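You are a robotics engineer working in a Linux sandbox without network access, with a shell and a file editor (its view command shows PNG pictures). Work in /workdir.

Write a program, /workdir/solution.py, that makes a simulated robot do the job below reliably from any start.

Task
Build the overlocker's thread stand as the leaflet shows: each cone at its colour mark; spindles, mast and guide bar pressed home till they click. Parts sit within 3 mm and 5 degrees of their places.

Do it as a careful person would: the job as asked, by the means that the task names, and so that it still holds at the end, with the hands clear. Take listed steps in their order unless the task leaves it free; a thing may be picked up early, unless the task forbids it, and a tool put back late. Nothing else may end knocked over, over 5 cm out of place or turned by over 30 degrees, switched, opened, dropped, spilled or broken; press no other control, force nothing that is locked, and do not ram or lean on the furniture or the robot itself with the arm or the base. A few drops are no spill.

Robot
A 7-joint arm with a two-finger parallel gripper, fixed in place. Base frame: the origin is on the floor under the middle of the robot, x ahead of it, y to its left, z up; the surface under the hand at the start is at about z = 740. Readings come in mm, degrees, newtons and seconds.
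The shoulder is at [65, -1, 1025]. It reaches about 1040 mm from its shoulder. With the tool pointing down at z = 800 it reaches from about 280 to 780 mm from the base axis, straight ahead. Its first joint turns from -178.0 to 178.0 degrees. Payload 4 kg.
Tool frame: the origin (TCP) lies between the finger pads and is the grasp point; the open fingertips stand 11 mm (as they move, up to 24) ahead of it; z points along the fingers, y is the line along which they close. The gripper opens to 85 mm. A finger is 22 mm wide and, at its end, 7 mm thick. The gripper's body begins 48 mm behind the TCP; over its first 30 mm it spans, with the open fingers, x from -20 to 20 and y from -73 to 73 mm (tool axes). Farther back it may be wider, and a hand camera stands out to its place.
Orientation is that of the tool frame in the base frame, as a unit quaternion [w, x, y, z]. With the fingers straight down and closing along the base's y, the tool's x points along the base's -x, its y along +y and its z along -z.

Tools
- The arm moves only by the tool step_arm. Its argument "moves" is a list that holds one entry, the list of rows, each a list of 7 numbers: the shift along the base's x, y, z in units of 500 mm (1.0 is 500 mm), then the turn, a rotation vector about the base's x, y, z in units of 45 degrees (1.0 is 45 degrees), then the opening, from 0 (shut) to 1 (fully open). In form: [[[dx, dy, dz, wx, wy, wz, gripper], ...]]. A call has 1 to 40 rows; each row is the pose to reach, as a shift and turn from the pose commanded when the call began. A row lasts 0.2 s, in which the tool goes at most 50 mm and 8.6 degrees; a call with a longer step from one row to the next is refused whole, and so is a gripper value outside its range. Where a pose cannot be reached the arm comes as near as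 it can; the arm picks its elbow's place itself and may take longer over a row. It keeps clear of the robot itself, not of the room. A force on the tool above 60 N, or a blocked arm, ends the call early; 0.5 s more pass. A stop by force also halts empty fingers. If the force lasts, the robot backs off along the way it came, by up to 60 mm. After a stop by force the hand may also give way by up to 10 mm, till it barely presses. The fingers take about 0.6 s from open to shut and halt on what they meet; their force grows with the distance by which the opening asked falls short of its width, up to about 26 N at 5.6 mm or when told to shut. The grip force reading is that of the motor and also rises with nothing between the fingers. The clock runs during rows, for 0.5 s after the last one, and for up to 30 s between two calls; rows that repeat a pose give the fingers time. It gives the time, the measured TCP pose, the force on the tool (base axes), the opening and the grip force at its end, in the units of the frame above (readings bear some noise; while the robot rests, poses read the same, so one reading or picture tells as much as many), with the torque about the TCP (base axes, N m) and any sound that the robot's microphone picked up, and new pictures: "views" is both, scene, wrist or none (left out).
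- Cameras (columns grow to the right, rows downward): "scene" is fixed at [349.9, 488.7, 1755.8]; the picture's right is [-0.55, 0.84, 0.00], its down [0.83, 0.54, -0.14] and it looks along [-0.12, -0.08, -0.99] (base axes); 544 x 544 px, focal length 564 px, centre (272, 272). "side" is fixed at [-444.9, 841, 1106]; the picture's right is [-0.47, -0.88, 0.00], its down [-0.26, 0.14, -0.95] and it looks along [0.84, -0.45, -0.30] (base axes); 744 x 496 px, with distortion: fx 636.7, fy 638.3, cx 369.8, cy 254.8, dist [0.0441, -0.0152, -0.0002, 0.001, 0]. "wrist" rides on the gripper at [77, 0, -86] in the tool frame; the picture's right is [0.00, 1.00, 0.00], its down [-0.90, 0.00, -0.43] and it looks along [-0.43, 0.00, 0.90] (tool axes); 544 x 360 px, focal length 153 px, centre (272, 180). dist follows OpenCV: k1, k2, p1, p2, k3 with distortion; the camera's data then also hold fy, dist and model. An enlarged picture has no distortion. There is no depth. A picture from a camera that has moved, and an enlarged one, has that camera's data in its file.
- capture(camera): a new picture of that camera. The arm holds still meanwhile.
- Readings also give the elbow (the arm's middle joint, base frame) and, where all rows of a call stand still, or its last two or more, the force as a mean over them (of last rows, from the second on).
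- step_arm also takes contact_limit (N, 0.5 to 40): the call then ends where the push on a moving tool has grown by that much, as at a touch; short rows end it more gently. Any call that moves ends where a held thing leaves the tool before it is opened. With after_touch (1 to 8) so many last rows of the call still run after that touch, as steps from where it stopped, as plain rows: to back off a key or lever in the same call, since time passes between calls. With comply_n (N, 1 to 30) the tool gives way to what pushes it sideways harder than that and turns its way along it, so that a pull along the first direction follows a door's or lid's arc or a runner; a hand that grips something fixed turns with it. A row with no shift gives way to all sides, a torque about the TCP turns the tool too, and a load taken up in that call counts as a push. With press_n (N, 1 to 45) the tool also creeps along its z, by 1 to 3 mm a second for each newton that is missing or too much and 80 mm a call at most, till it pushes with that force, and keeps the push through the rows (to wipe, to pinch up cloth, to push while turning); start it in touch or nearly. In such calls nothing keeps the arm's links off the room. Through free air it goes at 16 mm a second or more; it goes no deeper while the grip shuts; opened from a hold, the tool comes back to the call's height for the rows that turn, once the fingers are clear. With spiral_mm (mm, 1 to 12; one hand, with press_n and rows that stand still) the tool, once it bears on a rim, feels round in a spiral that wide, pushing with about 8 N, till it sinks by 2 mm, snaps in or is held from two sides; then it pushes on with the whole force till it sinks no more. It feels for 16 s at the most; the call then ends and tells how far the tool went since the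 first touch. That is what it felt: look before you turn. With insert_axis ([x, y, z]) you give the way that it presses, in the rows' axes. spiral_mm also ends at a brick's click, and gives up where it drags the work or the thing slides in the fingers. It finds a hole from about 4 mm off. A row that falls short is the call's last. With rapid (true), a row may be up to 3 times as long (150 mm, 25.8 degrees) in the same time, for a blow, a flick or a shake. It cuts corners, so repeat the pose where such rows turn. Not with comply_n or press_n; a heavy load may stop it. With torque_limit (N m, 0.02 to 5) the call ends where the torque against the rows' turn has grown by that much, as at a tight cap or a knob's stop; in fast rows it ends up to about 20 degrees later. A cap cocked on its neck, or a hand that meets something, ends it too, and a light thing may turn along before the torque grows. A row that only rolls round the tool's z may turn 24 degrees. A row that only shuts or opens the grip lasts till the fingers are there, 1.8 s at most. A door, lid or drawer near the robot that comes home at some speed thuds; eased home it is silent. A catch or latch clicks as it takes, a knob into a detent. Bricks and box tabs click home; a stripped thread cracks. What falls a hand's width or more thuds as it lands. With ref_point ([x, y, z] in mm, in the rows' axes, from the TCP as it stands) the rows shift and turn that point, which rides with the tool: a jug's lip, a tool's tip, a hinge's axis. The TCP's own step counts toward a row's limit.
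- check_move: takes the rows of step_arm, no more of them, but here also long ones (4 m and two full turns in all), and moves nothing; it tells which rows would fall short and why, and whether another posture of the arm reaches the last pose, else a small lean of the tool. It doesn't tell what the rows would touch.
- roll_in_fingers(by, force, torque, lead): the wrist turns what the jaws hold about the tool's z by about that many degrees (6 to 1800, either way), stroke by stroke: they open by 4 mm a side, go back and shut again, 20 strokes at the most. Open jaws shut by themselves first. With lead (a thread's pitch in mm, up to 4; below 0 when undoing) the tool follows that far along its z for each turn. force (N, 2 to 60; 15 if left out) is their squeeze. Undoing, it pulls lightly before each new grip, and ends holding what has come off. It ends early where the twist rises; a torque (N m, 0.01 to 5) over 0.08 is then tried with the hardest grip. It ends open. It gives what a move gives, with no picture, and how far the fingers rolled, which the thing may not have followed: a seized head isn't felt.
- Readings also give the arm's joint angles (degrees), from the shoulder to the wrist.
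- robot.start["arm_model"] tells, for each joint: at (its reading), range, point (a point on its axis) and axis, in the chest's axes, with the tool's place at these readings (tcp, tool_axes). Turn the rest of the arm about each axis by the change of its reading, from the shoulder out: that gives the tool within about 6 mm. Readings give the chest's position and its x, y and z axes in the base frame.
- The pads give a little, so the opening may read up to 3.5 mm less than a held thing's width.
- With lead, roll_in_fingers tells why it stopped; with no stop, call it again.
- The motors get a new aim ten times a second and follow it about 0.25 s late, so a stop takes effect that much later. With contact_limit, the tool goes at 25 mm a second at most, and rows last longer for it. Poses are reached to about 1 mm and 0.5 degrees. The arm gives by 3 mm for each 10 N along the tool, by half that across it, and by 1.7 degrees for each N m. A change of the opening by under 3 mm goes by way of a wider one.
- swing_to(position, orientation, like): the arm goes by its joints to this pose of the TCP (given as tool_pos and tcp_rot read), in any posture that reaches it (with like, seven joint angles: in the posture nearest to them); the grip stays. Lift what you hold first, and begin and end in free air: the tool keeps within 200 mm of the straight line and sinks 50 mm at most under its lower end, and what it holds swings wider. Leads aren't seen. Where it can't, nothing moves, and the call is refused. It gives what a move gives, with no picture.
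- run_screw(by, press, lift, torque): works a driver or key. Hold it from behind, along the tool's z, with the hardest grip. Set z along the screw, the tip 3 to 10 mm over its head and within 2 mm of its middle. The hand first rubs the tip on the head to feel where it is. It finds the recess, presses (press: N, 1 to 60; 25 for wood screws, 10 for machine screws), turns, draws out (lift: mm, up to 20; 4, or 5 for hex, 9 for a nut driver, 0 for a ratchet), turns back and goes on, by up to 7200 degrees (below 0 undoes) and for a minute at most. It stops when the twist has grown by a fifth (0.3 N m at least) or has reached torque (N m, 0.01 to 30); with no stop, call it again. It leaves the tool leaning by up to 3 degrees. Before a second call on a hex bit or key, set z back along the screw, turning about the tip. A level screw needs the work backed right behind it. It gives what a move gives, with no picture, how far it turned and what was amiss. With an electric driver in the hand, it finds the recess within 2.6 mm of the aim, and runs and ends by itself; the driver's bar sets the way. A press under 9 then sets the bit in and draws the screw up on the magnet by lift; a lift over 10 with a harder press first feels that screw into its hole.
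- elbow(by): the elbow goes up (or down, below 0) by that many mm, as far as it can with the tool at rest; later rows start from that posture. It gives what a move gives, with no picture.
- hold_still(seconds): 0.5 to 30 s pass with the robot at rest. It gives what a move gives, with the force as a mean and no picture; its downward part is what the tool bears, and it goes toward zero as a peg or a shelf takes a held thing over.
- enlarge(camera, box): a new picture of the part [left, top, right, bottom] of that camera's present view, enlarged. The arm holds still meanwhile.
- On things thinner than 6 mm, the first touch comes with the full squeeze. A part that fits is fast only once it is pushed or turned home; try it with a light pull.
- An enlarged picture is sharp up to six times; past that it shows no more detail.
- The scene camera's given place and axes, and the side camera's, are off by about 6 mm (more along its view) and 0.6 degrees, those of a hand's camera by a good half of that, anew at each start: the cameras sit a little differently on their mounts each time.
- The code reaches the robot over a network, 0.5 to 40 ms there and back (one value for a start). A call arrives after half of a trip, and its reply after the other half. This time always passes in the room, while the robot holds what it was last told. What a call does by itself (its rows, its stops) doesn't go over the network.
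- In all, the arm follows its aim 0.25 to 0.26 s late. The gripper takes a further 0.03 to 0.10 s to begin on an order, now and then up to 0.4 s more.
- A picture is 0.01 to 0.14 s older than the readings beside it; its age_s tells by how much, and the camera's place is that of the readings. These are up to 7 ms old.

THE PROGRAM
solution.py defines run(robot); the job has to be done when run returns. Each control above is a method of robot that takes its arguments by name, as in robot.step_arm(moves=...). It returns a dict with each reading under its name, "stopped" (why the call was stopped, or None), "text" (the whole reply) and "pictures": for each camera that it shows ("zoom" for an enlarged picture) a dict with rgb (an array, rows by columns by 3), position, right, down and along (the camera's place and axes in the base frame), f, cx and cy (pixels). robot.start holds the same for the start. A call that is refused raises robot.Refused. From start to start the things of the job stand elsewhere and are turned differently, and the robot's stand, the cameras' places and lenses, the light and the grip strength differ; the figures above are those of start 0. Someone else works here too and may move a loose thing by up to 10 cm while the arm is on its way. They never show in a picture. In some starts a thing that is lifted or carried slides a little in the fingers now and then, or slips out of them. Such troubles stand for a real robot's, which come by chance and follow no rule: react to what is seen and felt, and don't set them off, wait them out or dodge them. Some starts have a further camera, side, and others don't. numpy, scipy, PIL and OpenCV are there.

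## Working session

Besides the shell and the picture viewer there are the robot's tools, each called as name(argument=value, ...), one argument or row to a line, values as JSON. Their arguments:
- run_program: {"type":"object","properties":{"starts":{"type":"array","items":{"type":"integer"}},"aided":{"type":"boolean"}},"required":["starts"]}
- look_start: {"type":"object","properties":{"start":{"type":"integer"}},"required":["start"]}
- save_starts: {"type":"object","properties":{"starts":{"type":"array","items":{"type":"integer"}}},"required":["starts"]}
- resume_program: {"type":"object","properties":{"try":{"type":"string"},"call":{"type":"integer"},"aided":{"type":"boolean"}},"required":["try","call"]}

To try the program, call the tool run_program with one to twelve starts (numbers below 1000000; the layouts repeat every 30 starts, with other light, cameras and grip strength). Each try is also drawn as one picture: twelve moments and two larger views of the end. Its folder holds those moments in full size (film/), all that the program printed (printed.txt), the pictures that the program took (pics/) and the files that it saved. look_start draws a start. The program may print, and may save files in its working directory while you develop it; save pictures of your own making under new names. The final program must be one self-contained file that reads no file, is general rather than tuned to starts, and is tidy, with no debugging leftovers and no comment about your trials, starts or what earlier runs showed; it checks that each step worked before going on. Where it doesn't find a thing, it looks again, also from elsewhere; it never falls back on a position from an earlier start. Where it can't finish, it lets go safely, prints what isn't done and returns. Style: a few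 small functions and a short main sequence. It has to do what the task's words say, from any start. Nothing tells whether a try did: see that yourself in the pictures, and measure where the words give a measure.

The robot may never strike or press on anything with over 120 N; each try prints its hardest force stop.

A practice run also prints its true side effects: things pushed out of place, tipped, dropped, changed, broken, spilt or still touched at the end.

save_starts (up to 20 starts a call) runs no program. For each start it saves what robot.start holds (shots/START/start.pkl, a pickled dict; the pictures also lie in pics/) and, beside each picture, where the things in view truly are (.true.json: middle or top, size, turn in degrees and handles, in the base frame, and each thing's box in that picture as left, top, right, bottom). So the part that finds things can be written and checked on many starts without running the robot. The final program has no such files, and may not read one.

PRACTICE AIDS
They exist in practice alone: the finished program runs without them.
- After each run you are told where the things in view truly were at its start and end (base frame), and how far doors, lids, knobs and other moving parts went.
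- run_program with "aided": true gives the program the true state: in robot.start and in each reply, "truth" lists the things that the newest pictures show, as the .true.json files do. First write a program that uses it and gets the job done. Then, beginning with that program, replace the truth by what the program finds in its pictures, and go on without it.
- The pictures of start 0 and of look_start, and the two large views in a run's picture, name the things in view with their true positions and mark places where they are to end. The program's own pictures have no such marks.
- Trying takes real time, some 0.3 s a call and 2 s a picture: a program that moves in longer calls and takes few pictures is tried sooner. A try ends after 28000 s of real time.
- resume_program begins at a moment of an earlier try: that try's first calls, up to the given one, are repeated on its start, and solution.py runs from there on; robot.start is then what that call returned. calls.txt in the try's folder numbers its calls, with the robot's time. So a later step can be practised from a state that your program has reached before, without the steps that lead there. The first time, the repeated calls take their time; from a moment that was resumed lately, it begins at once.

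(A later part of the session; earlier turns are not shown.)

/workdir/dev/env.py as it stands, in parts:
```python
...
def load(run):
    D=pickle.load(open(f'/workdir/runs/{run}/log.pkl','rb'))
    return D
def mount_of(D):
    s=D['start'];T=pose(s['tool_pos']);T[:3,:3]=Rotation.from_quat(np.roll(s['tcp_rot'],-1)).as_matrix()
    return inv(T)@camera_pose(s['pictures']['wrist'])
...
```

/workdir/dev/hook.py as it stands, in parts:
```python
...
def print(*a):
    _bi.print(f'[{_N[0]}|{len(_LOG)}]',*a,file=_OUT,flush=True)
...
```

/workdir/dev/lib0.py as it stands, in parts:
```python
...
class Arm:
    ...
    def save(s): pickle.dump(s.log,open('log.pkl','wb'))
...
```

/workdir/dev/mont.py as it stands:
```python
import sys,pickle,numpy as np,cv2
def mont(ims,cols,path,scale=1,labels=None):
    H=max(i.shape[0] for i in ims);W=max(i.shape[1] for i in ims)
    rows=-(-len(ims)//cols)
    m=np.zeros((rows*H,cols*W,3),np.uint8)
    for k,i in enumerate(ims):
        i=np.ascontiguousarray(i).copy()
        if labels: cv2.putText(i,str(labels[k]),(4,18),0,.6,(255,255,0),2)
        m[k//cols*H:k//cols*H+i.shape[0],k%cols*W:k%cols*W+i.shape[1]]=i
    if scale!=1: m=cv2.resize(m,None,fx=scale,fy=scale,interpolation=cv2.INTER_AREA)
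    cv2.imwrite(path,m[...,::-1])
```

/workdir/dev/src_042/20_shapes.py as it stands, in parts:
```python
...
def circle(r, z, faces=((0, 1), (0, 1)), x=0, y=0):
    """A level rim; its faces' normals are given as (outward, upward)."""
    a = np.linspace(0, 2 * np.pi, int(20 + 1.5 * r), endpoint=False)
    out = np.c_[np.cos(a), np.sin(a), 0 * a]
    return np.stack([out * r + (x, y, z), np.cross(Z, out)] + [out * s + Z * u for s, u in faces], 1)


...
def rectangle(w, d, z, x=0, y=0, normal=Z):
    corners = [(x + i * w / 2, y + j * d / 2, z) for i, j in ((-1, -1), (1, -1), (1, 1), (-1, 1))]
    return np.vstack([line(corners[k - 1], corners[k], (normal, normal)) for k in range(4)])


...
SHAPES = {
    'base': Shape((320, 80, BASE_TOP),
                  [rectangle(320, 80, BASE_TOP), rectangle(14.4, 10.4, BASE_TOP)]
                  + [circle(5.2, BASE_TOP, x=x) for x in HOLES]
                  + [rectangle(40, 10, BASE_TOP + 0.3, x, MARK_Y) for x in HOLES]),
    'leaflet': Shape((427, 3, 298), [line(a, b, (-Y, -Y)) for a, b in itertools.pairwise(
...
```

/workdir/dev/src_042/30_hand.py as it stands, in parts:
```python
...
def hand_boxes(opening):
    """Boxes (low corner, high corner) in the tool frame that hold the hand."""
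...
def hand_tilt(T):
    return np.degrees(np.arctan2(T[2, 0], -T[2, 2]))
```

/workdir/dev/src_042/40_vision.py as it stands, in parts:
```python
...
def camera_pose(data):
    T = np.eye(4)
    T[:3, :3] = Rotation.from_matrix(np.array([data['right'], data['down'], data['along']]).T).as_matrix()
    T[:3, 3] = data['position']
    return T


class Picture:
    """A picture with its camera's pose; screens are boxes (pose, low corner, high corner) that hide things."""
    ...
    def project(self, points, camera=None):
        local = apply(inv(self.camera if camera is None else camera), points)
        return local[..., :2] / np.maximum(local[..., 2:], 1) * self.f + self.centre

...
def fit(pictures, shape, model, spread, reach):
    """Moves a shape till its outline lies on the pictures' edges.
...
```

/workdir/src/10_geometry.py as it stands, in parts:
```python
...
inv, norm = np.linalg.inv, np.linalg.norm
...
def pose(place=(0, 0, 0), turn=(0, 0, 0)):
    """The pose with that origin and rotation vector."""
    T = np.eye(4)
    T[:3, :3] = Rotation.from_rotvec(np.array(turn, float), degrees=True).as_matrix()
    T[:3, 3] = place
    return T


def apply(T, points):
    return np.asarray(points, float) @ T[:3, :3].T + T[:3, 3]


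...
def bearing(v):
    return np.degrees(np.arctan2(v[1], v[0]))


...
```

View /workdir/pics/a.png

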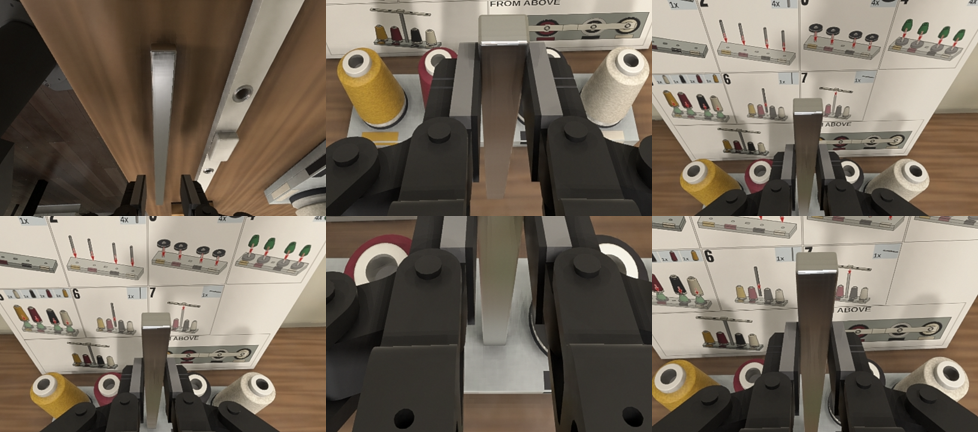

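```bash
cd /workdir && cat dev/env.py; cat runs/045_start70/pics/595_zoom.json; ls runs/045_start70/pics | sed -n '1,8p'; cat mk.sh final.sh g.sh h.sh k.sh; cat src/10_geometry.py src/20_shapes.py src/30_hand.py
```

```text
import sys,glob,time,json;sys.path.insert(0,'/workdir/dev')
from mont import *
for f in sorted(glob.glob('/workdir/src/[1-8]*.py')): exec(compile(open(f).read(),f,'exec'))
np.set_printoptions(precision=2,suppress=True,linewidth=160)
def draw(im,pic,shape,T,col=(0,255,255),s=1):
    p,t=shape.outline(apply(inv(T),pic.camera[:3,3]));p=apply(T,p);p=p[pic.shows(p)]
    for u,v in pic.project(p)*s: cv2.circle(im,(int((u-.5)*16),int((v-.5)*16)),12,col,-1,cv2.LINE_AA,4)
def hand(l): return [(l['tool'],*b) for b in hand_boxes(l['width']-2.5)[:-3]]
def load(run):
    D=pickle.load(open(f'/workdir/runs/{run}/log.pkl','rb'))
    return D
def mount_of(D):
    s=D['start'];T=pose(s['tool_pos']);T[:3,:3]=Rotation.from_quat(np.roll(s['tcp_rot'],-1)).as_matrix()
    return inv(T)@camera_pose(s['pictures']['wrist'])
def calib(D):
    b=[t for t in D['start']['truth'] if 'base' in t['name']][0]
    B=pose([*b['centre'][:2],740],b['yaw']*Z)
    pics=[Picture(l['pic'],screens=hand(l)) for l in D['log'] if l['tag']=='cal']
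    model=lambda x,p:(p.given@pose(x[:3],x[3:6]),B@pose(x[6:9],x[9]*Z))
    x,q,s=fit(pics,SHAPES['base'],model,[4,4,8,.5,.5,.5,10,10,2,2],8)
    return pose(x[:3],x[3:6]),model(x,pics[0])[1],x,q,s
def P(l):
    d=dict(l['pic']);d['rgb']=cv2.imdecode(d['jpg'],1);l['rgb']=d['rgb']
    return Picture(d,l['C'],hand(l))
def overlay(l):
    p=P(l);im=l['rgb'].copy()
    if l['held']: draw(im,p,SHAPES[l['held']],l['tool']@l['hold'],(255,0,255))
    return im

def bench_of(l):
    b=Bench(None);b.room,b.white,b.marks,b.hold=l['room'],l['white'],l['marks'],l['hold']
    b.things=[Thing(t[0],t[1],t[4] if len(t)>4 else 1,t[2],t[3]) for t in l['things']];b.base=b.things[0];return b

def bench_near(L,i):
    while not L[i]['things']: i-=1
    return bench_of(L[i])
{"position": [373.2, 523.8, 1083.4], "right": [0.6913, -0.7226, 0.0029], "down": [-0.5966, -0.573, -0.5619], "along": [0.4077, 0.3867, -0.8272], "f": 310.3, "cx": 248.7, "cy": 212.4, "age_s": 0.093}000_scene.json
000_scene.png
000_side.json
000_side.png
000_wrist.json
000_wrist.png
001_scene.json
001_scene.png
cd /workdir; cat src/*.py $1 dev/hook.py > solution.py; python3 -m py_compile solution.py; date
# builds the final solution.py: the source without its logging lines
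cd /workdir; cat src/*.py | grep -v '#dbg' | python3 -c "import sys; print(sys.stdin.read().rstrip())" > ${1:-solution.py}; python3 -m py_compile ${1:-solution.py}; awk 'length>120' ${1:-solution.py}; wc -l ${1:-solution.py}; date
# summary of a run's log: troubles and oddities
for r in "$@"; do echo "== $r $(grep -c STEP runs/$r/out.txt) steps, $(grep -c ' press ' runs/$r/out.txt) presses, $(grep -c ' down ' runs/$r/out.txt) downs"; grep -E 'DROP|GAVE|Stopped|built|TROUBLE|SLID|!!|ASIDE|NOT|DONE|Error|recover' runs/$r/out.txt | grep -v 'heard: snap' | sed 's/  */ /g' | cut -c1-190 | head -${N:-16}; done
# compact log
grep -vE '  base|joints|  down|STRAIGHTEN|leaflet|  recover|  gripped|heard: thud$' runs/$1/out.txt | sed 's/array//g; s/np.float64//g; s/  */ /g; s/[()]//g; s/\.,/,/g' | sed -E "s/(STEP '[a-z]*', [-0-9]*).*/\1/" | cut -c1-${W:-200} | sed -n "${2:-1},${3:-999}p"
# very compact log of a drop test
W=${W:-150} sh h.sh $1 | grep -vE 'suspects \[\]|\] aim [a-z]* [01]\.|\] press|heard: snap|resting|\] set down|\] seat|truth after|fingers are empty' | grep -vE '\] hold .*[0-9] $' | awk '{k=$0; sub(/^[^ ]* /,"",k); if (k ~ /^STEP/) {if (k==last) next; last=k}; print}' | sed -E "s/([0-9]{2})\.[0-9]+/\1/g" | sed -n "${2:-1},${3:-999}p"
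"""Builds the overlocker's thread stand: spindles, felt pads, adapters, cones, mast, guide bar.

Lengths are in mm, angles in degrees, poses are 4 x 4 matrices in the robot's base frame.
Parts are found by matching the edges of their shapes in the hand camera's pictures.
"""
import contextlib
import copy
import functools
import itertools
from dataclasses import dataclass

import cv2
import numpy as np
from scipy import fft, ndimage
from scipy.spatial.transform import Rotation

TABLE = 740
X, Y, Z = np.eye(3)
inv, norm = np.linalg.inv, np.linalg.norm


class Trouble(Exception):
    """A step did not work out."""


class Lost(Trouble):
    """A part was searched for from all sides, in vain."""


def first(options):
    return next(filter(None, options), None)


# ---------------------------------------------------------------- geometry

def pose(place=(0, 0, 0), turn=(0, 0, 0)):
    """The pose with that origin and rotation vector."""
    T = np.eye(4)
    T[:3, :3] = Rotation.from_rotvec(np.array(turn, float), degrees=True).as_matrix()
    T[:3, 3] = place
    return T


def apply(T, points):
    return np.asarray(points, float) @ T[:3, :3].T + T[:3, 3]


def rotvec(T):
    return Rotation.from_matrix(T[:3, :3]).as_rotvec(degrees=True)


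def bearing(v):
    return np.degrees(np.arctan2(v[1], v[0]))


def wrap(angle):
    return (angle + 180) % 360 - 180


def unit(v):
    return v / np.maximum(norm(v, axis=-1, keepdims=True), 1e-9)


def lean(T):
    """The angle between a pose's z axis and the vertical."""
    return np.degrees(np.arccos(np.clip(T[2, 2], -1, 1)))


def raised(T, by):
    return pose(by * Z) @ T


def tipped(place, toward, angle):
    """The pose whose z axis leans by that angle toward a bearing, with its x axis level."""
    return pose(place, (toward - 90) * Z) @ pose(turn=-angle * X)


def in_steps(poses, step):
    """The straight way from pose to pose in short steps, without the first pose."""
    path = []
    for last, T in itertools.pairwise(poses):
        shift, turn = T[:3, 3] - last[:3, 3], rotvec(T @ inv(last))
        count = int(max(norm(shift) / step, norm(turn) / 7)) + 1
        for k in range(1, count + 1):
            path.append(pose(turn=turn * k / count) @ last)
            path[-1][:3, 3] = last[:3, 3] + shift * k / count
    return path


def distinct(poses):
    return poses[:1] + [T for before, T in itertools.pairwise(poses) if abs(T - before).max() > 1e-3]


# ---------------------------------------------------------------- shapes
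# An edge is a row of (point, tangent, normal of one face, normal of the other face).

def circle(r, z, faces=((0, 1), (0, 1)), x=0, y=0):
    """A level rim; its faces' normals are given as (outward, upward)."""
    a = np.linspace(0, 2 * np.pi, int(20 + 1.5 * r), endpoint=False)
    out = np.c_[np.cos(a), np.sin(a), 0 * a]
    return np.stack([out * r + (x, y, z), np.cross(Z, out)] + [out * s + Z * u for s, u in faces], 1)


def line(a, b, faces=(Z, Z), spacing=8):
    a, b = np.array(a, float), np.array(b, float)
    count = int(6 + norm(b - a) / spacing)
    return np.array([[a + (b - a) * t, unit(b - a), *faces] for t in (np.arange(count) + 1) / (count + 1)])


def rectangle(w, d, z, x=0, y=0, normal=Z):
    corners = [(x + i * w / 2, y + j * d / 2, z) for i, j in ((-1, -1), (1, -1), (1, 1), (-1, 1))]
    return np.vstack([line(corners[k - 1], corners[k], (normal, normal)) for k in range(4)])


def cuboid(w, d, h, spacing=8):
    size, edges = np.array([w, d, h]) / 2, []
    for (a, b, c), i, j in itertools.product(((X, Y, Z), (Y, Z, X), (Z, X, Y)), (-1, 1), (-1, 1)):
        middle = (i * b + j * c) * size + h / 2 * Z
        edges.append(line(middle - a * size, middle + a * size, (i * b, j * c), spacing))
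    return np.vstack(edges)


class Shape:
    """A part in its own frame: origin in the middle of its foot, z up as it stands when built in."""

    def __init__(self, size, edges, flanks=()):
        self.size, self.edges, self.round = np.array(size, float), np.vstack(edges), len(flanks) > 0
        self.flanks = np.array([(r0 + (r1 - r0) * t, z0 + (z1 - z0) * t, (r1 - r0) / (z1 - z0), side)
                                for r0, z0, r1, z1 in flanks for side in (-1, 1)
                                for t in np.linspace(0.1, 0.9, int(3 + (z1 - z0) / 4))]).reshape(-1, 4)

    def outline(self, eye):
        """Points and tangents of the edges and silhouettes that face an eye in the part's frame."""
        points, tangents = self.edges[:, 0], self.edges[:, 1]
        facing = (np.einsum('nkj,nj->nk', self.edges[:, 2:], unit(eye - points)) > 0.03).any(1)
        r, z, slope, side = self.flanks.T
        cos = (r + slope * (eye[2] - z)) / max(norm(eye[:2]), 1e-6)
        a = np.arctan2(eye[1], eye[0]) + side * np.arccos(np.clip(cos, -1, 1))
        out, seen = np.c_[np.cos(a), np.sin(a), 0 * a], abs(cos) < 0.9
        return (np.vstack([points[facing], (out * r[:, None] + Z * z[:, None])[seen]]),
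                np.vstack([tangents[facing], unit(out * slope[:, None] + Z)[seen]]))

    def corners(self):
        return np.array(list(itertools.product((-0.5, 0.5), (-0.5, 0.5), (0, 1)))) * self.size

    def skin(self):
        """Points all over its surface."""
        if not self.round:
            return box_points([self.corners()[[0, -1]]])
        return np.vstack([self.edges[:, 0]] + [circle(r, z)[::3, 0] for r, z, *_ in self.flanks[::2]])

    def bottom(self, place):
        return apply(place, self.skin())[:, 2].min()

    def rest(self, angle):
        """The pose in which it rests on the level with its top tipped by that angle toward y."""
        place = tipped((0, 0, 0), 90, angle)
        return raised(place, -self.bottom(place))

    def end_for_end(self):
        return pose(self.size[2] * Z, 180 * X)


TOP, SIDE, FOOT, UNDER = ((0, 1), (1, 0)), ((1, 0), (1, 0)), ((0, -1), (1, 0)), ((0, -1), (0, -1))
HOLES = (-124, -50, 50, 124)
BLOCK_HOLES = list(itertools.product((-24, 24), repeat=2))
BASE_TOP, MARK_Y = 24, -34.2
SHAPES = {
    'base': Shape((320, 80, BASE_TOP),
                  [rectangle(320, 80, BASE_TOP), rectangle(14.4, 10.4, BASE_TOP)]
                  + [circle(5.2, BASE_TOP, x=x) for x in HOLES]
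                  + [rectangle(40, 10, BASE_TOP + 0.3, x, MARK_Y) for x in HOLES]),
    'leaflet': Shape((427, 3, 298), [line(a, b, (-Y, -Y)) for a, b in itertools.pairwise(
        ((-213.5, 0, 298), (-213.5, 0, 0), (213.5, 0, 0), (213.5, 0, 298)))]),
    'block': Shape((80, 80, 22), [rectangle(80, 80, 22)] + [circle(6, 22, x=x, y=y) for x, y in BLOCK_HOLES]),
    'spindle': Shape((10, 10, 74), [circle(4.05, 73.7, TOP), circle(4.9, 0.3, SIDE), circle(4.05, 0.3, UNDER)],
                     [(5, 1, 5, 70)]),
    'pad': Shape((54, 54, 8), [circle(27, 8, TOP), circle(27, 0, FOOT), circle(6, 7)], [(27, 0, 27, 8)]),
    'adapter': Shape((38, 38, 34),
                     [circle(12.5, 34, TOP), circle(5.5, 34), circle(19, 0, FOOT), circle(5.5, 0, UNDER)],
                     [(19, 0, 19, 13), (19, 13, 12.5, 34)]),
    'cone': Shape((52, 52, 108), [circle(12.3, 108, TOP), circle(6.9, 108), circle(19.6, 98, SIDE),
                                  circle(25, 0, FOOT)], [(26, 10, 19.5, 97)]),
    'mast': Shape((14, 10, 250), [cuboid(14, 10, 250, spacing=40)]),
    'bar': Shape((280, 18, 20), [cuboid(280, 18, 10), rectangle(32, 18, 19.5)]
                 + [circle(6.3, 10.3, x=x) for x in HOLES]
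                 + [line(a, b, (y * Y / 9,) * 2) for y in (-9, 9) for a, b in itertools.pairwise(
                     ((-16, y, 10), (-16, y, 19.5), (16, y, 19.5), (16, y, 10)))]),
}


# ---------------------------------------------------------------- the hand's form

def fingertip(opening):
    """How far the fingertips stand ahead of the TCP."""
    return np.interp(opening, (0, 15, 38, 54, 70, 85), (24, 24.2, 22.9, 20.3, 15.8, 10.6))


def hand_boxes(opening):
    """Boxes (low corner, high corner) in the tool frame that hold the hand."""
    h, tip = opening / 2, fingertip(opening)
    finger = np.array([((-11, h, tip - 38), (11, h + 7.5, tip)),
                       ((-8, h, tip - 38), (8, h + 14, tip - 7)),
                       ((-19, h, tip - 50), (19, h + 24, tip - 37)),
                       ((-19, 0.7 * h, tip - 62), (19, h + 32, tip - 46)),
                       ((-19, 0.4 * h, -55), (19, h / 2 + 50, tip - 60))])
    body = [((-20, -30, -95), (20, 30, -48)), ((-20, -70, -95), (20, 70, -55)), ((-38, -38, -142), (38, 38, -86)),
            ((-58, -20, -112), (-30, 20, -68)), ((-42, -42, -330), (42, 42, -142)),
            ((38, -46, -162), (92, 46, -138)), ((66, -16, -112), (103, 16, -72))]
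    return np.vstack([finger, np.sort(finger * (1, -1, 1), axis=1), body])


def box_points(boxes):
    """Points on the boxes' faces."""
    points = []
    for low, high in boxes:
        grid = np.array(list(itertools.product(*(np.linspace(a, b, int((b - a) / 8) + 2)
                                                 for a, b in zip(low, high)))))
        points.append(grid[((grid == low) | (grid == high)).any(1)])
    return np.vstack(points)


@functools.cache
def hand_points(opening):
    return box_points(hand_boxes(opening))


def hand_pose(place, heading, tilt):
    """The closing axis level, the camera's side toward heading, the fingers tilted that way from straight down."""
    return pose(place, heading * Z) @ pose(turn=180 * X) @ pose(turn=tilt * Y)


def drawn_up(T, by):
    """A tool pose raised that far in the plane of its finger pads."""
    return pose(by * unit(Z - T[2, 1] * T[:3, 1])) @ T


def hand_tilt(T):
    return np.degrees(np.arctan2(T[2, 0], -T[2, 2]))
```

save_starts(
  starts=[65,66,70],
)

```text
shots/65: start.pkl, pics/000_scene.true.json, pics/000_wrist.true.json, pics/000_side.true.json
shots/66: start.pkl, pics/000_scene.true.json, pics/000_wrist.true.json, pics/000_side.true.json
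shots/70: start.pkl, pics/000_scene.true.json, pics/000_wrist.true.json, pics/000_side.true.json
```

```bash
cd /workdir && cat dev/hook.py; ls runs/045_start70/pics | grep png | head -12; sed -n 570,720p runs/045_start70/calls.txt | awk '{printf "%s:%s:%s ", $1,$2,substr($4,1,3)}'
```

```text
# ---- dev hook
import pickle as _pk, sys as _sys, traceback as _tb, builtins as _bi
LIMIT=globals().get('LIMIT',760); _LOG=[]; _OUT=open('out.txt','w'); _N=[0]
def print(*a):
    _bi.print(f'[{_N[0]}|{len(_LOG)}]',*a,file=_OUT,flush=True)
class _Rob:
    def __init__(s,r): s._r=r; s.start=r.start; s.Refused=r.Refused; s.last=None
    def __getattr__(s,n):
        f=getattr(s._r,n)
        def g(**k):
            if _N[0]>LIMIT: raise RuntimeError('watchdog')
            s.last=f(**k); _N[0]+=1
            t=[l for l in s.last['text'].split('\n') if any(w in l for w in ('heard','out of reach','left the tool','thud','click','block'))]
            if t: print('     !!',n,' / '.join(t)[:230])
            return s.last
        return g
_look=Arm.look
def _look2(self,*a,**k):
    p=_look(self,*a,**k); f=_sys._getframe(1); b=f.f_locals.get('bench') or f.f_locals.get('b') or f.f_locals.get('self')
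    r=self.robot.last; pic=dict(r['pictures']['zoom']); pic['jpg']=cv2.imencode('.png',pic.pop('rgb'))[1]
    _LOG.append(dict(tag=f.f_code.co_name,call=_N[0],pic=pic,tool=self.tool,width=self.width,truth=r.get('truth'),C=self.correction,
        hold=getattr(b,'hold',None),held=getattr(getattr(b,'held',None),'kind',None),room=getattr(b,'room',None),white=getattr(b,'white',None),marks=getattr(b,'marks',None),
        things=[(t.kind,t.place,t.colour,t.built,t.quality) for t in getattr(b,'things',[])]))
    return p
Arm.look=_look2
_recover=recover
def recover(b):
    k=b.held and b.held.kind
    try: _recover(b)
    finally:
        if k: print('   truth after',k,[(t['name'][-8:],apply(inv(b.base.place),t['centre']).round(),t['tilt']) for t in b.arm.robot.last.get('truth') or [] if k in t['name'].split()[-1] or t['tilt']>3])
_run=run
def run(robot):
    np.set_printoptions(precision=2,suppress=True,linewidth=160)
    try: _run(_Rob(robot))
    except Exception: print(_tb.format_exc()); _bi.print('CRASH',_tb.format_exc()[-300:])
    _pk.dump(dict(log=_LOG,start=robot.start),open('log.pkl','wb'))
000_scene.png
000_side.png
000_wrist.png
001_scene.png
006_zoom.png
008_zoom.png
011_zoom.png
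014_zoom.png
019_zoom.png
022_zoom.png
024_zoom.png
027_zoom.png
570:792.6:ste 571:794.4:ste 572:795.3:ste 573:796.2:ste 574:797.2:ste 575:798.1:ste 576:799.0:ste 577:800.0:ste 578:800.9:ste 579:801.8:ste 580:803.8:ste 581:805.3:ste 582:806.5:ste 583:806.5:enl 584:807.6:ste 585:807.7:enl 586:808.6:ste 587:809.5:ste 588:810.5:ste 589:812.6:ste 590:813.6:ste 591:814.5:ste 592:815.5:ste 593:816.4:ste 594:817.3:ste 595:818.3:ste 596:820.0:ste 597:821.5:ste 598:822.7:ste 599:822.7:enl 600:823.9:ste 601:823.9:enl 602:824.8:ste 603:825.8:ste 604:826.7:ste 605:828.8:ste 606:829.7:ste 607:830.6:ste 608:831.6:ste 609:832.5:ste 610:833.4:ste 611:834.4:ste 612:835.3:ste 613:837.2:ste 614:838.8:ste 615:839.9:ste 616:839.9:enl 617:841.1:ste 618:841.1:enl 619:842.1:ste 620:843.0:ste 621:844.0:ste 622:846.2:ste 623:847.1:ste 624:848.0:ste 625:849.0:ste 626:849.9:ste 627:850.8:ste 628:851.8:ste 629:852.7:ste 630:854.6:ste 631:856.2:ste 632:857.3:ste 633:857.3:enl 634:858.5:ste 635:858.5:enl 636:859.5:ste 637:860.4:ste 638:861.3:ste 639:863.4:ste 640:864.4:ste 641:865.3:ste 642:866.2:ste 643:867.1:ste 644:868.1:ste 645:869.0:ste 646:870.0:ste 647:871.9:ste 648:873.4:ste 649:874.6:ste 650:874.6:enl 651:875.8:ste 652:875.8:enl 653:876.7:ste 654:877.7:ste 655:878.6:ste 656:880.6:ste 657:881.6:ste 658:882.5:ste 659:883.4:ste 660:884.4:ste 661:885.3:ste 662:886.2:ste 663:887.2:ste 664:888.1:ste 665:890.0:ste 666:891.6:ste 667:892.7:ste 668:892.8:enl 669:893.9:ste 670:894.0:enl 671:894.9:ste 672:895.8:ste 673:896.8:ste 674:898.8:ste 675:899.8:ste 676:900.7:ste 677:901.6:ste 678:902.6:ste 679:903.5:ste 680:904.5:ste 681:905.4:ste 682:907.3:ste 683:908.9:ste 684:910.0:ste 685:911.0:hol 686:916.6:ste 687:917.6:hol 688:918.7:hol 689:921.2:ste 690:924.1:elb 691:925.7:ste 692:927.5:elb 693:929.1:ste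 694:929.9:elb 695:932.8:ste 696:934.0:elb 697:935.0:hol 698:936.5:ste 699:938.4:elb 700:940.1:ste 701:941.4:elb 702:943.0:ste 703:945.1:elb 704:951.3:ste 705:952.9:elb 706:953.9:hol 707:955.5:ste 708:957.4:elb 709:959.2:ste 710:960.5:elb 711:962.1:ste 712:963.0:elb 713:965.7:ste 714:967.0:elb 715:968.0:hol 716:969.6:ste 717:971.6:elb 718:973.3:ste 719:974.7:elb 720:976.2:ste 
```

```bash
cd /workdir/dev && cat > fin.py <<'E'
from env import *
from PIL import Image
import pickle
class Fin:
    def __init__(s,run,start):
        s.dir=f'/workdir/runs/{run}/pics/'; st=pickle.load(open(f'/workdir/shots/{start}/start.pkl','rb'))
        s.st=st; s.mount=mount_of(dict(start=st))
        s.ns=sorted(int(os.path.basename(f)[:3]) for f in glob.glob(s.dir+'*_zoom.png'))
        tr=json.load(open(f'/workdir/shots/{start}/pics/000_scene.true.json')); tr=tr if isinstance(tr,list) else tr['things']
        b=[t for t in tr if 'base' in t['name']][0]; B=pose([*b['centre'][:2],740],b['yaw']*Z); s.trueB=B
        pics=[s.pic(n,85,np.eye(4)) for n in s.ns[:5]]
        best=None
        for B0 in (B,B@pose(turn=180*Z)):
            model=lambda x,p:(p.given@pose(x[:3],x[3:6]),B0@pose(x[6:9],x[9]*Z))
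            x,q,sh=fit(pics,SHAPES['base'],model,(4,4,8,.5,.5,.5,10,10,1,2),10)
            if not best or q>best[0]: best=(q,pose(x[:3],x[3:6]),model(x,pics[0])[1],x)
        s.q,s.C,s.B,s.x=best
    def data(s,n):
        d=json.load(open(s.dir+f'{n:03d}_zoom.json')); d['rgb']=np.array(Image.open(s.dir+f'{n:03d}_zoom.png').convert('RGB')); return d
    def tool(s,n): return camera_pose(s.data(n))@inv(s.mount)
    def pic(s,n,w,C=None):
        return Picture(s.data(n),s.C if C is None else C,[(s.tool(n),*b) for b in hand_boxes(w-2.5)[:-3]])
import os
E
cat > t50.py <<'E'
from fin import *
F=Fin('045_start70',70); print(F.q,F.x)
for n in [n for n in F.ns if n>=576]:
    T=F.tool(n); L=inv(F.B)@T; print(n,L[:3,3],round(hand_tilt(T),1),round(bearing(L[:3,1]),1),round(T[2,1],3), norm(T[:2,3]).round())
E
python3 t50.py
```

```text
0.963055416874688 [-2.96  2.61  3.15  0.07  0.07  0.23 -0.78  0.23  0.23  0.53]
576 [-49.2   -4.44 186.09] 15.1 14.9 0.003 724.0
578 [  10.42 -201.26  198.35] -29.9 85.9 0.005 519.0
580 [  11.52 -200.29   67.62] -30.1 85.7 0.002 520.0
591 [  -1.59 -122.83  351.16] 59.8 -0.2 0.006 598.0
595 [ -1.54 -41.11 233.27] 59.7 0.2 0.002 678.0
596 [ -1.51 -41.05 233.26] 59.7 0.2 0.001 678.0
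599 [ -0.93 -20.79 232.83] 59.1 0.2 0.004 698.0
614 [  0.5  -39.88 261.4 ] 60.5 -0.4 -0.002 679.0
616 [  0.74 -21.14 242.51] 61.6 -0.3 -0.01 697.0
632 [ -1.11 -39.82 261.91] 61.9 0.2 -0.0 679.0
634 [ -0.11 -21.97 243.32] 62.3 0.2 -0.006 697.0
649 [  0.54 -40.26 265.04] 62.0 -0.3 -0.01 679.0
651 [ -0.17 -20.58 245.54] 62.5 -0.3 -0.006 698.0
666 [ -0.65 -41.42 264.33] 62.5 0.2 -0.007 678.0
668 [ -1.66 -21.7  243.21] 62.8 0.1 -0.01 697.0
684 [ -0.48 -39.6  262.02] 62.9 -0.3 -0.011 679.0
686 [ -0.9  -21.16 242.79] 62.8 -0.3 -0.01 698.0
701 [ -1.05 -40.69 262.88] 63.1 -0.3 -0.007 678.0
703 [ -1.71 -21.94 243.06] 63.1 -0.2 -0.007 697.0
719 [  0.19 -41.52 263.68] 63.2 -0.2 -0.007 677.0
721 [ -0.   -22.47 245.27] 63.2 -0.2 -0.007 696.0
```

```bash
cd /workdir/dev && cat > t51.py <<'E'
from fin import *
F=Fin('045_start70',70)
ims=[]
for n in (591,595,599,616,719,721):
    p=F.pic(n,14); im=cv2.resize(F.data(n)['rgb'],None,fx=1.3,fy=1.3,interpolation=cv2.INTER_CUBIC)
    pts=apply(F.B,rectangle(14.4,10.4,24)[:,0])
    for u,v in p.project(pts)*1.3: cv2.circle(im,(int(u),int(v)),1,(255,0,255),-1)
    ims.append(im[:,170:540])
o=np.vstack([np.hstack(ims[:3]),np.hstack(ims[3:])]); Image.fromarray(o).save('../pics/a.png')
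print(apply(inv(F.B),F.pic(599,14).camera[:3,3]))
E
python3 t51.py
```

```text
[ -3.85 -55.76 338.98]
```

View /workdir/pics/a.png

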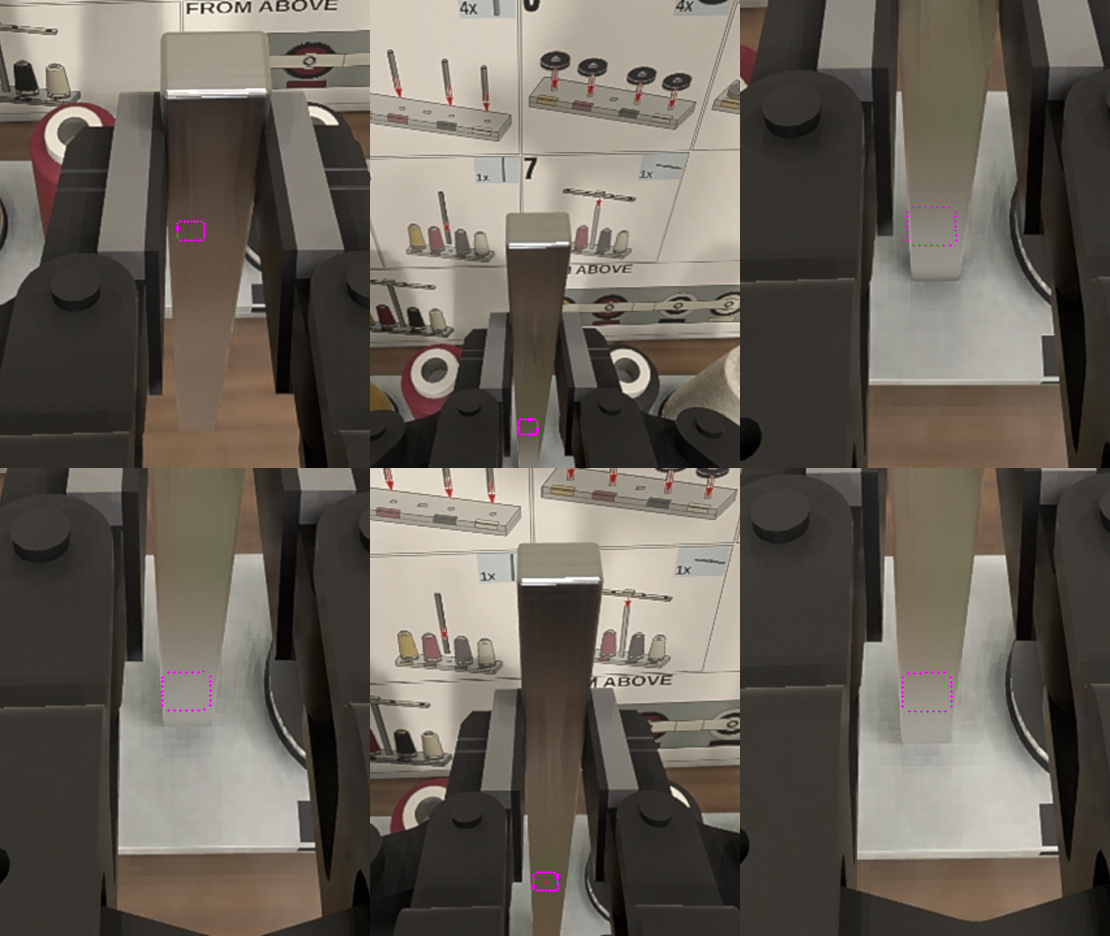

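```bash
cd /workdir/dev && cat ../runs/045_start65/printed.txt; cat > t52.py <<'E'
from fin import *
F=Fin('045_start65',65); print(F.q,F.x)
for n in [n for n in F.ns if n>=60]:
    T=F.tool(n); L=inv(F.B)@T; print(n,L[:3,3].round(1),round(hand_tilt(T),1),round(bearing(L[:3,1]),1),round(F.data(n)['f']),end=' | ')
E
python3 t52.py | sed 's/  */ /g'
```

```text
Trying again: the spindle does not go in.
Trying again: the fingers are empty.
Trying again: the fingers are empty.
Trying again: the fingers are empty.
Trying again: the fingers are empty.
Trying again: the fingers are empty.
Trying again: the fingers are empty.
Stopped: the spindle is no longer where it was. Not done: spindle, pad, pad, pad, pad, adapter, adapter, adapter, adapter, cone, cone, cone, cone, mast, bar
0.976 [-0.79 -0.38 5.18 -0.16 0.05 0.03 0.2 -1.21 0.15 0.14]
76 [ 252. -159.2 166.1] 9.8 -18.2 247 | 78 [ 252.3 -158.8 135.8] 9.8 -18.2 568 | 91 [ -46.7 -103. 201.5] 10.1 -0.1 368 | 93 [-84.5 -0.5 118. ] 10.1 -0.1 679 | 95 [-49.9 -1.6 99.7] 10.1 -0.1 472 | 105 [ 199.6 -206.7 167. ] 14.8 -72.6 256 | 107 [ 199.9 -207.6 136.5] 15.1 -72.6 509 | 120 [ 53.4 -104.5 204.1] 15.1 0.3 397 | 122 [ 89.5 -3.8 119.2] 15.0 0.2 752 | 123 [ 89.5 -3.8 119.2] 15.0 0.2 708 | 125 [52.1 -2.4 97.7] 15.0 0.2 480 | 136 [ 245. -204.9 168.3] 14.5 -80.5 255 | 138 [ 244.9 -204.7 136.9] 14.6 -80.4 600 | 150 [ 126.6 -103.1 204. ] 15.0 -0.0 397 | 153 [ 91.6 -1.9 119.3] 14.8 -0.0 732 | 154 [ 91.6 -2. 119.3] 14.8 -0.0 690 | 156 [125.2 6.2 110.3] 12.0 0.1 511 | 176 [ 86.4 5.9 128.7] 12.6 0.6 766 | 177 [ 86.4 5.9 128.7] 12.6 0.6 707 | 179 [125.5 4.6 116.5] 16.5 0.6 542 | 193 [ 88.8 5.2 136.4] 16.9 0.2 863 | 195 [123.6 5.9 114.7] 16.9 0.3 542 | 210 [ 86.2 6.1 134.9] 16.9 0.3 870 | 212 [126.1 3.8 113.1] 16.9 0.3 531 | 224 [ 88. 6.6 135.3] 17.2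 0.3 870 | 225 [ 88. 6.6 135.2] 17.2 0.3 812 | 227 [124.2 6.7 115.9] 15.3 0.4 536 | 242 [ 85.9 8.2 137.4] 15.3 0.4 850 | 244 [124.2 5.3 116. ] 16.1 0.3 538 | 259 [ 86.8 8.3 139.4] 16.3 0.3 877 | 262 [125.5 5.5 119.2] 16.4 0.2 549 | 277 [ 89.4 5.4 137.1] 16.4 0.2 877 | 279 [124.9 4.4 114.9] 16.4 0.2 536 | 294 [ 254.8 -202.4 131.4] 16.8 -80.3 877 | 306 [ 249.3 -207.9 165.9] 15.2 39.5 254 | 308 [ 248.7 -208. 136.5] 15.0 39.5 453 | 322 [ 249.4 -297.7 255.1] 15.4 -1.0 366 | 324 [ 168.9 -287.7 91.6] 30.3 -106.0 500 | 329 [ 257.2 -352. 129.7] -5.1 -1.2 456 | 331 [ 319.3 -376.6 88. ] 29.9 43.6 493 | 333 [ 133.9 -232.6 84.5] 30.1 -76.4 503 | 335 [ 221.1 -252.3 125.7] -5.2 -1.5 456 | 338 [ 284.5 -272.5 81.5] 29.9 43.6 494 | 342 [ 415.1 -386.5 60. ] 29.8 14.1 498 | 347 [ 391.3 -340.2 99.3] -5.2 -1.5 456 | 349 [ 456.6 -363. 58.8] 29.8 43.5 497 | 351 [ 265.8 -253.2 254.1] 14.8 -1.7 363 | 353 [ 249.5 -205.3 163.4] 5.0 -20.7 235 | 355 [ 250.1 -204.8 134.6] 5.0 -20.7 503 | 369 [ 247.2 -295.6 252.7] 15.1 -0.9 363 | 371 [ 184.6 -312.7 91.4] 30.3 -105.9 502 | 373 [ 290.4 -375.6 131.6] -4.9 28.9 449 | 376 [ 330.3 -396.4 91.8] 30.2 43.9 502 | 378 [ 135.9 -231.5 82.5] 30.2 -76.1 497 | 380 [ 219.8 -252.7 125.1] -4.9 -1.0 456 | 382 [ 282.7 -274.8 83.6] 30.2 44.1 502 | 387 [ 169.3 -283.2 91.2] 30.0 -106.2 502 | 389 [ 255.2 -351.6 131.9] -5.1 -1.1 453 | 391 [ 318.6 -369.7 89.9] 30.0 43.8 493 | 393 [ 265.4 -255.7 254.1] 14.9 -1.1 363 | 395 [ 245.1 -205.3 165. ] 15.2 -80.3 253 | 398 [ 247.1 -209. 136.4] 15.1 -80.3 600 | 411 [ 249.5 -297.6 256.3] 15.2 -1.2 366 | 413 [ 175.9 -288.6 91.8] 30.2 -105.9 498 | 416 [ 257.5 -352.5 135.4] -5.1 -1.0 464 | 418 [ 322.5 -374.3 94.1] 30.1 44.0 509 | 420 [ 135.7 -230.8 85.1] 30.2 -76.2 506 | 422 [ 223.7 -250. 125.5] -5.0 -1.1 464 | 426 [ 282.5 -273.2 83.8] 30.0 43.5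 498 | 429 [ 416.3 -386.7 56.6] 30.3 13.6 493 | 431 [ 393.9 -341. 100.1] -5.1 -1.2 456 | 433 [ 454.3 -364.7 58.5] 30.2 43.6 497 | 435 [ 266.7 -254.8 252.4] 15.1 -1.4 361 | 437 [ 200.8 -204.8 165.1] 15.0 -72.8 254 | 439 [ 199.9 -203.8 133.9] 15.0 -72.8 502 | 453 [ 251.6 -204.6 165.6] 14.9 39.5 254 | 455 [ 251.5 -205.6 135.8] 14.9 39.4 451 | 470 [ 250.6 -296.3 253.6] 15.1 -1.5 363 | 472 [ 135.9 -232.9 85.9] 30.3 -76.2 497 | 475 [ 223.8 -253.5 124. ] -5.0 -1.0 449 | 479 [ 284.8 -274.5 84.2] 30.0 43.7 491 | 481 [ 154.6 -237.4 100. ] 29.8 -76.3 497 | 483 [ 240.5 -255.4 140.6] -5.0 -1.1 454 | 485 [ 304.3 -273. 100.3] 29.8 43.9 497 | 490 [ 173.5 -286.2 91. ] 30.4 -106.3 502 | 492 [ 262.4 -355.4 133.3] -4.6 -1.6 453 | 494 [ 323.7 -372.7 92.4] 30.3 43.6 502 | 496 [ 268.1 -254.4 255.4] 15.5 -1.3 368 | 498 [ 251.2 -206.2 164.3] 5.3 -20.9 237 | 500 [ 249.3 -205.4 133.1] 5.3 -20.9 500 | 514 [ 246.3 -297.6 255.2] 15.0 -1.2 364 | 516 [ 184.3 -295.5 59.7] 30.1 -106.3 500 | 518 [ 291.5 -355.5 101.7] -5.2 28.9 456 | 522 [ 333.6 -382.4 59.1] 29.9 43.8 498 | 524 [ 167.7 -287.3 92.3] 30.0 -106.1 502 | 527 [ 253.2 -353. 132. ] -5.4 -1.0 456 | 529 [ 314.8 -375.6 91. ] 29.9 43.9 500 | 531 [ 133.1 -232.4 83.9] 29.9 -76.0 500 | 533 [ 222.8 -254.3 124.7] -5.2 -1.1 451 | 535 [ 283.6 -273.1 84. ] 29.7 44.1 497 | 539 [ 268.9 -253.9 257.9] 15.1 -1.4 368 | 542 [ 241.5 -200.6 165.4] 40.1 -126.0 239 | 544 [ 241.9 -200. 135.4] 40.1 -125.9 422 | 
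```

```bash
cd /workdir/dev && cat > mm.py <<'E'
import sys
from PIL import Image, ImageDraw
run=sys.argv[1]; s=float(sys.argv[2]); cols=int(sys.argv[3]); ns=sys.argv[4:]
ims=[Image.open(f'/workdir/runs/{run}/pics/{int(n):03d}_zoom.png') for n in ns]
W,H=int(544*s),int(360*s)
o=Image.new('RGB',(W*cols,H*((len(ns)+cols-1)//cols)))
for k,i in enumerate(ims):
    i=i.resize((W,H),Image.LANCZOS); ImageDraw.Draw(i).text((3,3),ns[k],fill=(255,255,0)); o.paste(i,((k%cols)*W,(k//cols)*H))
o.save('/workdir/pics/a.png')
E
python3 mm.py 045_start65 0.8 3 93 122 153 156 176 193 277 279 294 306 308 353
```

```text
(no output)
```

View /workdir/pics/a.png

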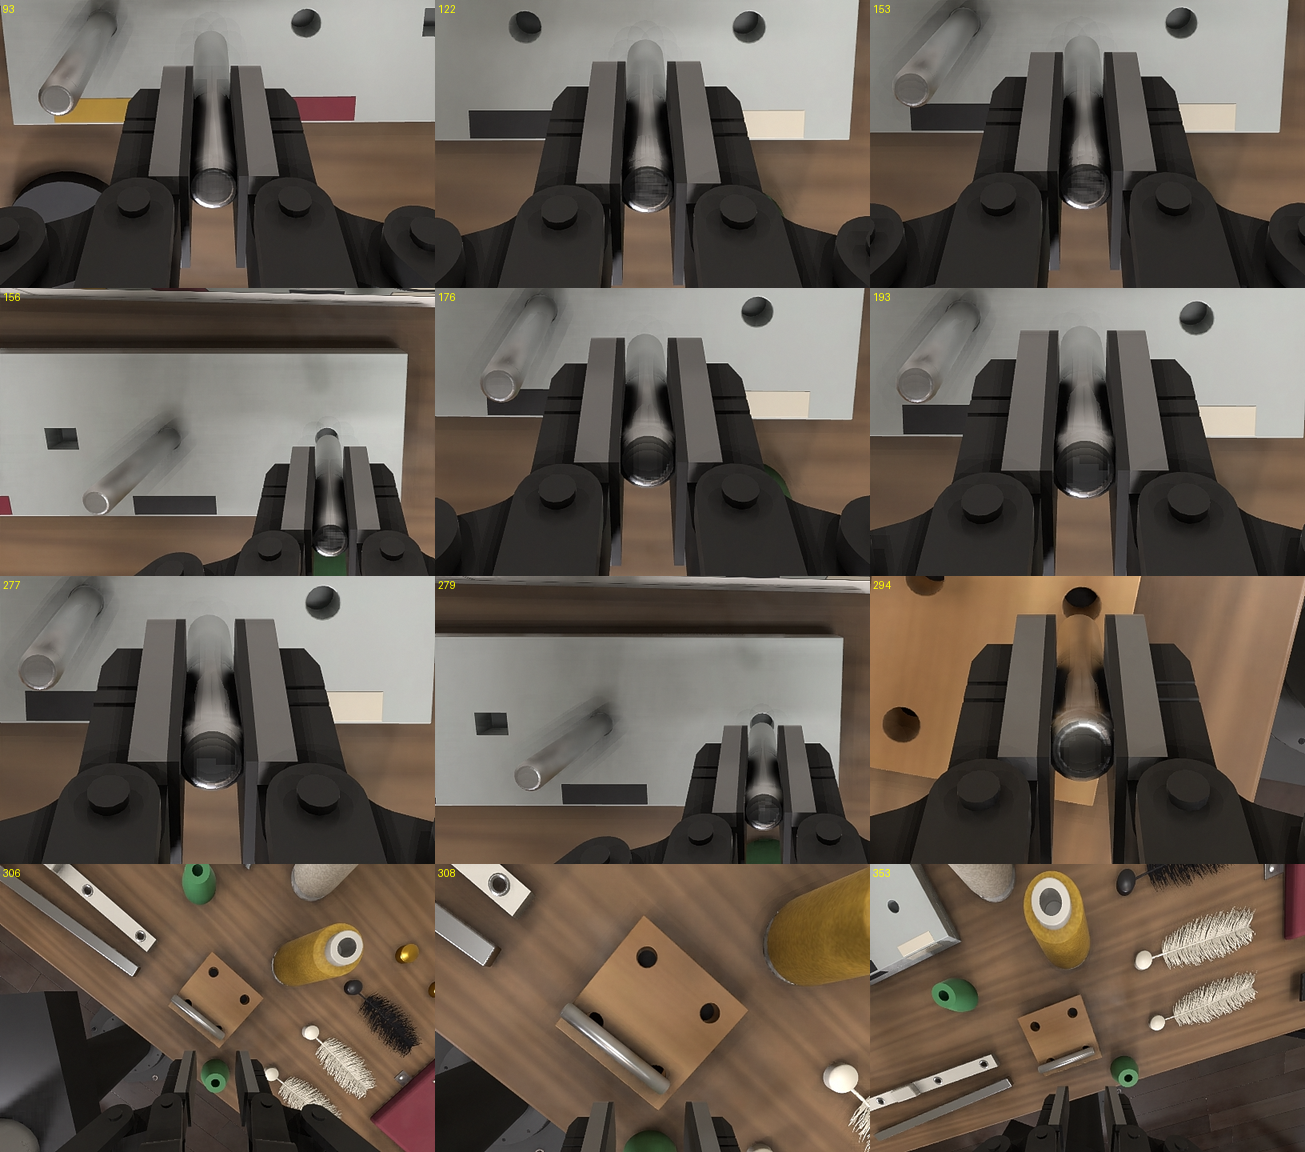

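```bash
cd /workdir && cp -r src dev/src_045 && tail -12 runs/045_start66/calls.txt | awk '{printf "%s:%s:%s ", $1,$2,substr($4,1,3)}'; cat > solution.py <<'E'
def run(robot):
    print(robot.start['text'][:1100])
E
```

```text
514:710.8:ste 515:711.8:hol 516:712.8:hol 517:713.7:ste 518:715.0:ste 519:718.8:ste 520:719.8:swi 521:723.0:ste 522:724.0:hol 523:725.0:hol 524:725.9:ste 525:726.8:ste 
```

resume_program(
  try="045_start70",
  call=686,
  aided=true,
)

```text
start 70: the program ran to its end; ended at 917 s after 0 calls; force stops 0; side effects: ts mast is still touched; picture: runs/047_start70/film.png
truly, at the start (base frame, mm): thread stand base middle [430.0, 575.0, 752.0], turned -47.0 degrees; felt pad middle [78.0, 655.0, 744.0], turned -53.0 degrees; cone adapter middle [230.0, 634.0, 757.0], turned -87.0 degrees; yellow thread cone middle [628.0, 356.0, 794.0], turned -114.0 degrees; felt pad middle [165.0, 577.0, 744.0], turned -36.0 degrees; cone adapter middle [372.0, 503.0, 757.0], turned 144.0 degrees; red thread cone middle [193.0, 790.0, 794.0], turned 134.0 degrees; felt pad middle [135.0, 735.0, 744.0], turned 106.0 degrees; cone adapter middle [508.0, 374.0, 757.0], turned -120.0 degrees; black thread cone middle [270.0, 741.0, 794.0], turned -140.0 degrees; felt pad middle [272.0, 859.0, 744.0], turned 114.0 degrees; cone adapter middle [299.0, 588.0, 757.0], turned 31.0 degrees; white thread cone middle [592.0, 442.0, 794.0], turned 138.0 degrees; spindle middle [450.0, 293.0, 781.0], turned 135.0 degrees; spindle middle [484.0, 327.0, 781.0], turned 135.0 degrees; spindle middle [484.0, 260.0, 781.0], turned 135.0 degrees
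truly, at the end (base frame, mm): thread stand base middle [430.0, 575.0, 752.0], turned -47.0 degrees; felt pad middle [396.0, 612.0, 768.0], turned -84.0 degrees; cone adapter middle [514.0, 485.0, 789.0], turned -111.0 degrees; yellow thread cone middle [344.0, 665.0, 826.0], turned -102.0 degrees; felt pad middle [345.0, 666.0, 768.0], turned -87.0 degrees; cone adapter middle [344.0, 665.0, 789.0], turned 122.0 degrees; red thread cone middle [395.0, 611.0, 826.0], turned 86.0 degrees; felt pad middle [464.0, 539.0, 768.0], turned 50.0 degrees; cone adapter middle [395.0, 611.0, 789.0], turned -107.0 degrees; black thread cone middle [463.0, 539.0, 826.0], turned -141.0 degrees; felt pad middle [515.0, 485.0, 768.0], turned 138.0 degrees; cone adapter middle [464.0, 538.0, 789.0], turned 7.0 degrees; white thread cone middle [514.0, 484.0, 826.0], turned 142.0 degrees; spindle middle [345.0, 665.0, 789.0], turned 143.0 degrees; spindle middle [395.0, 611.0, 789.0], turned 145.0 degrees; spindle middle [464.0, 539.0, 789.0], turned 146.0 degrees
clock: 916.6
tool_pos: [359.3, 523.5, 1113.8]
tcp_rot: [-0.089, 0.706, 0.697, 0.094]
wrist_force: [0.2, -0.2, -1.1]
moment: [0.06, -0.01, -0.03]
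grip_width: 13.8
grasp_force: 20.8
joint angles: [36.5, 66.5, -126.1, 51.7, -86.2, -117.4, 175.1]
elbow: [377.3, 216.8, 1195.1]
out of reach, approached as far as the arm can: row 15 (row 15: joint 6, 7 at its end (1 is at the shoulder); short by 5.0 mm and 9.0 degrees)
joints allow a turn about the tool's z of: [350.0, 0.0]
chest position: [0.1, 0.1, 1024.7]
chest axes: [[1.0, 0.0, 0.0], [0.0, 1.0, 0.0], [0.0, 0.0, 1.0]]
```

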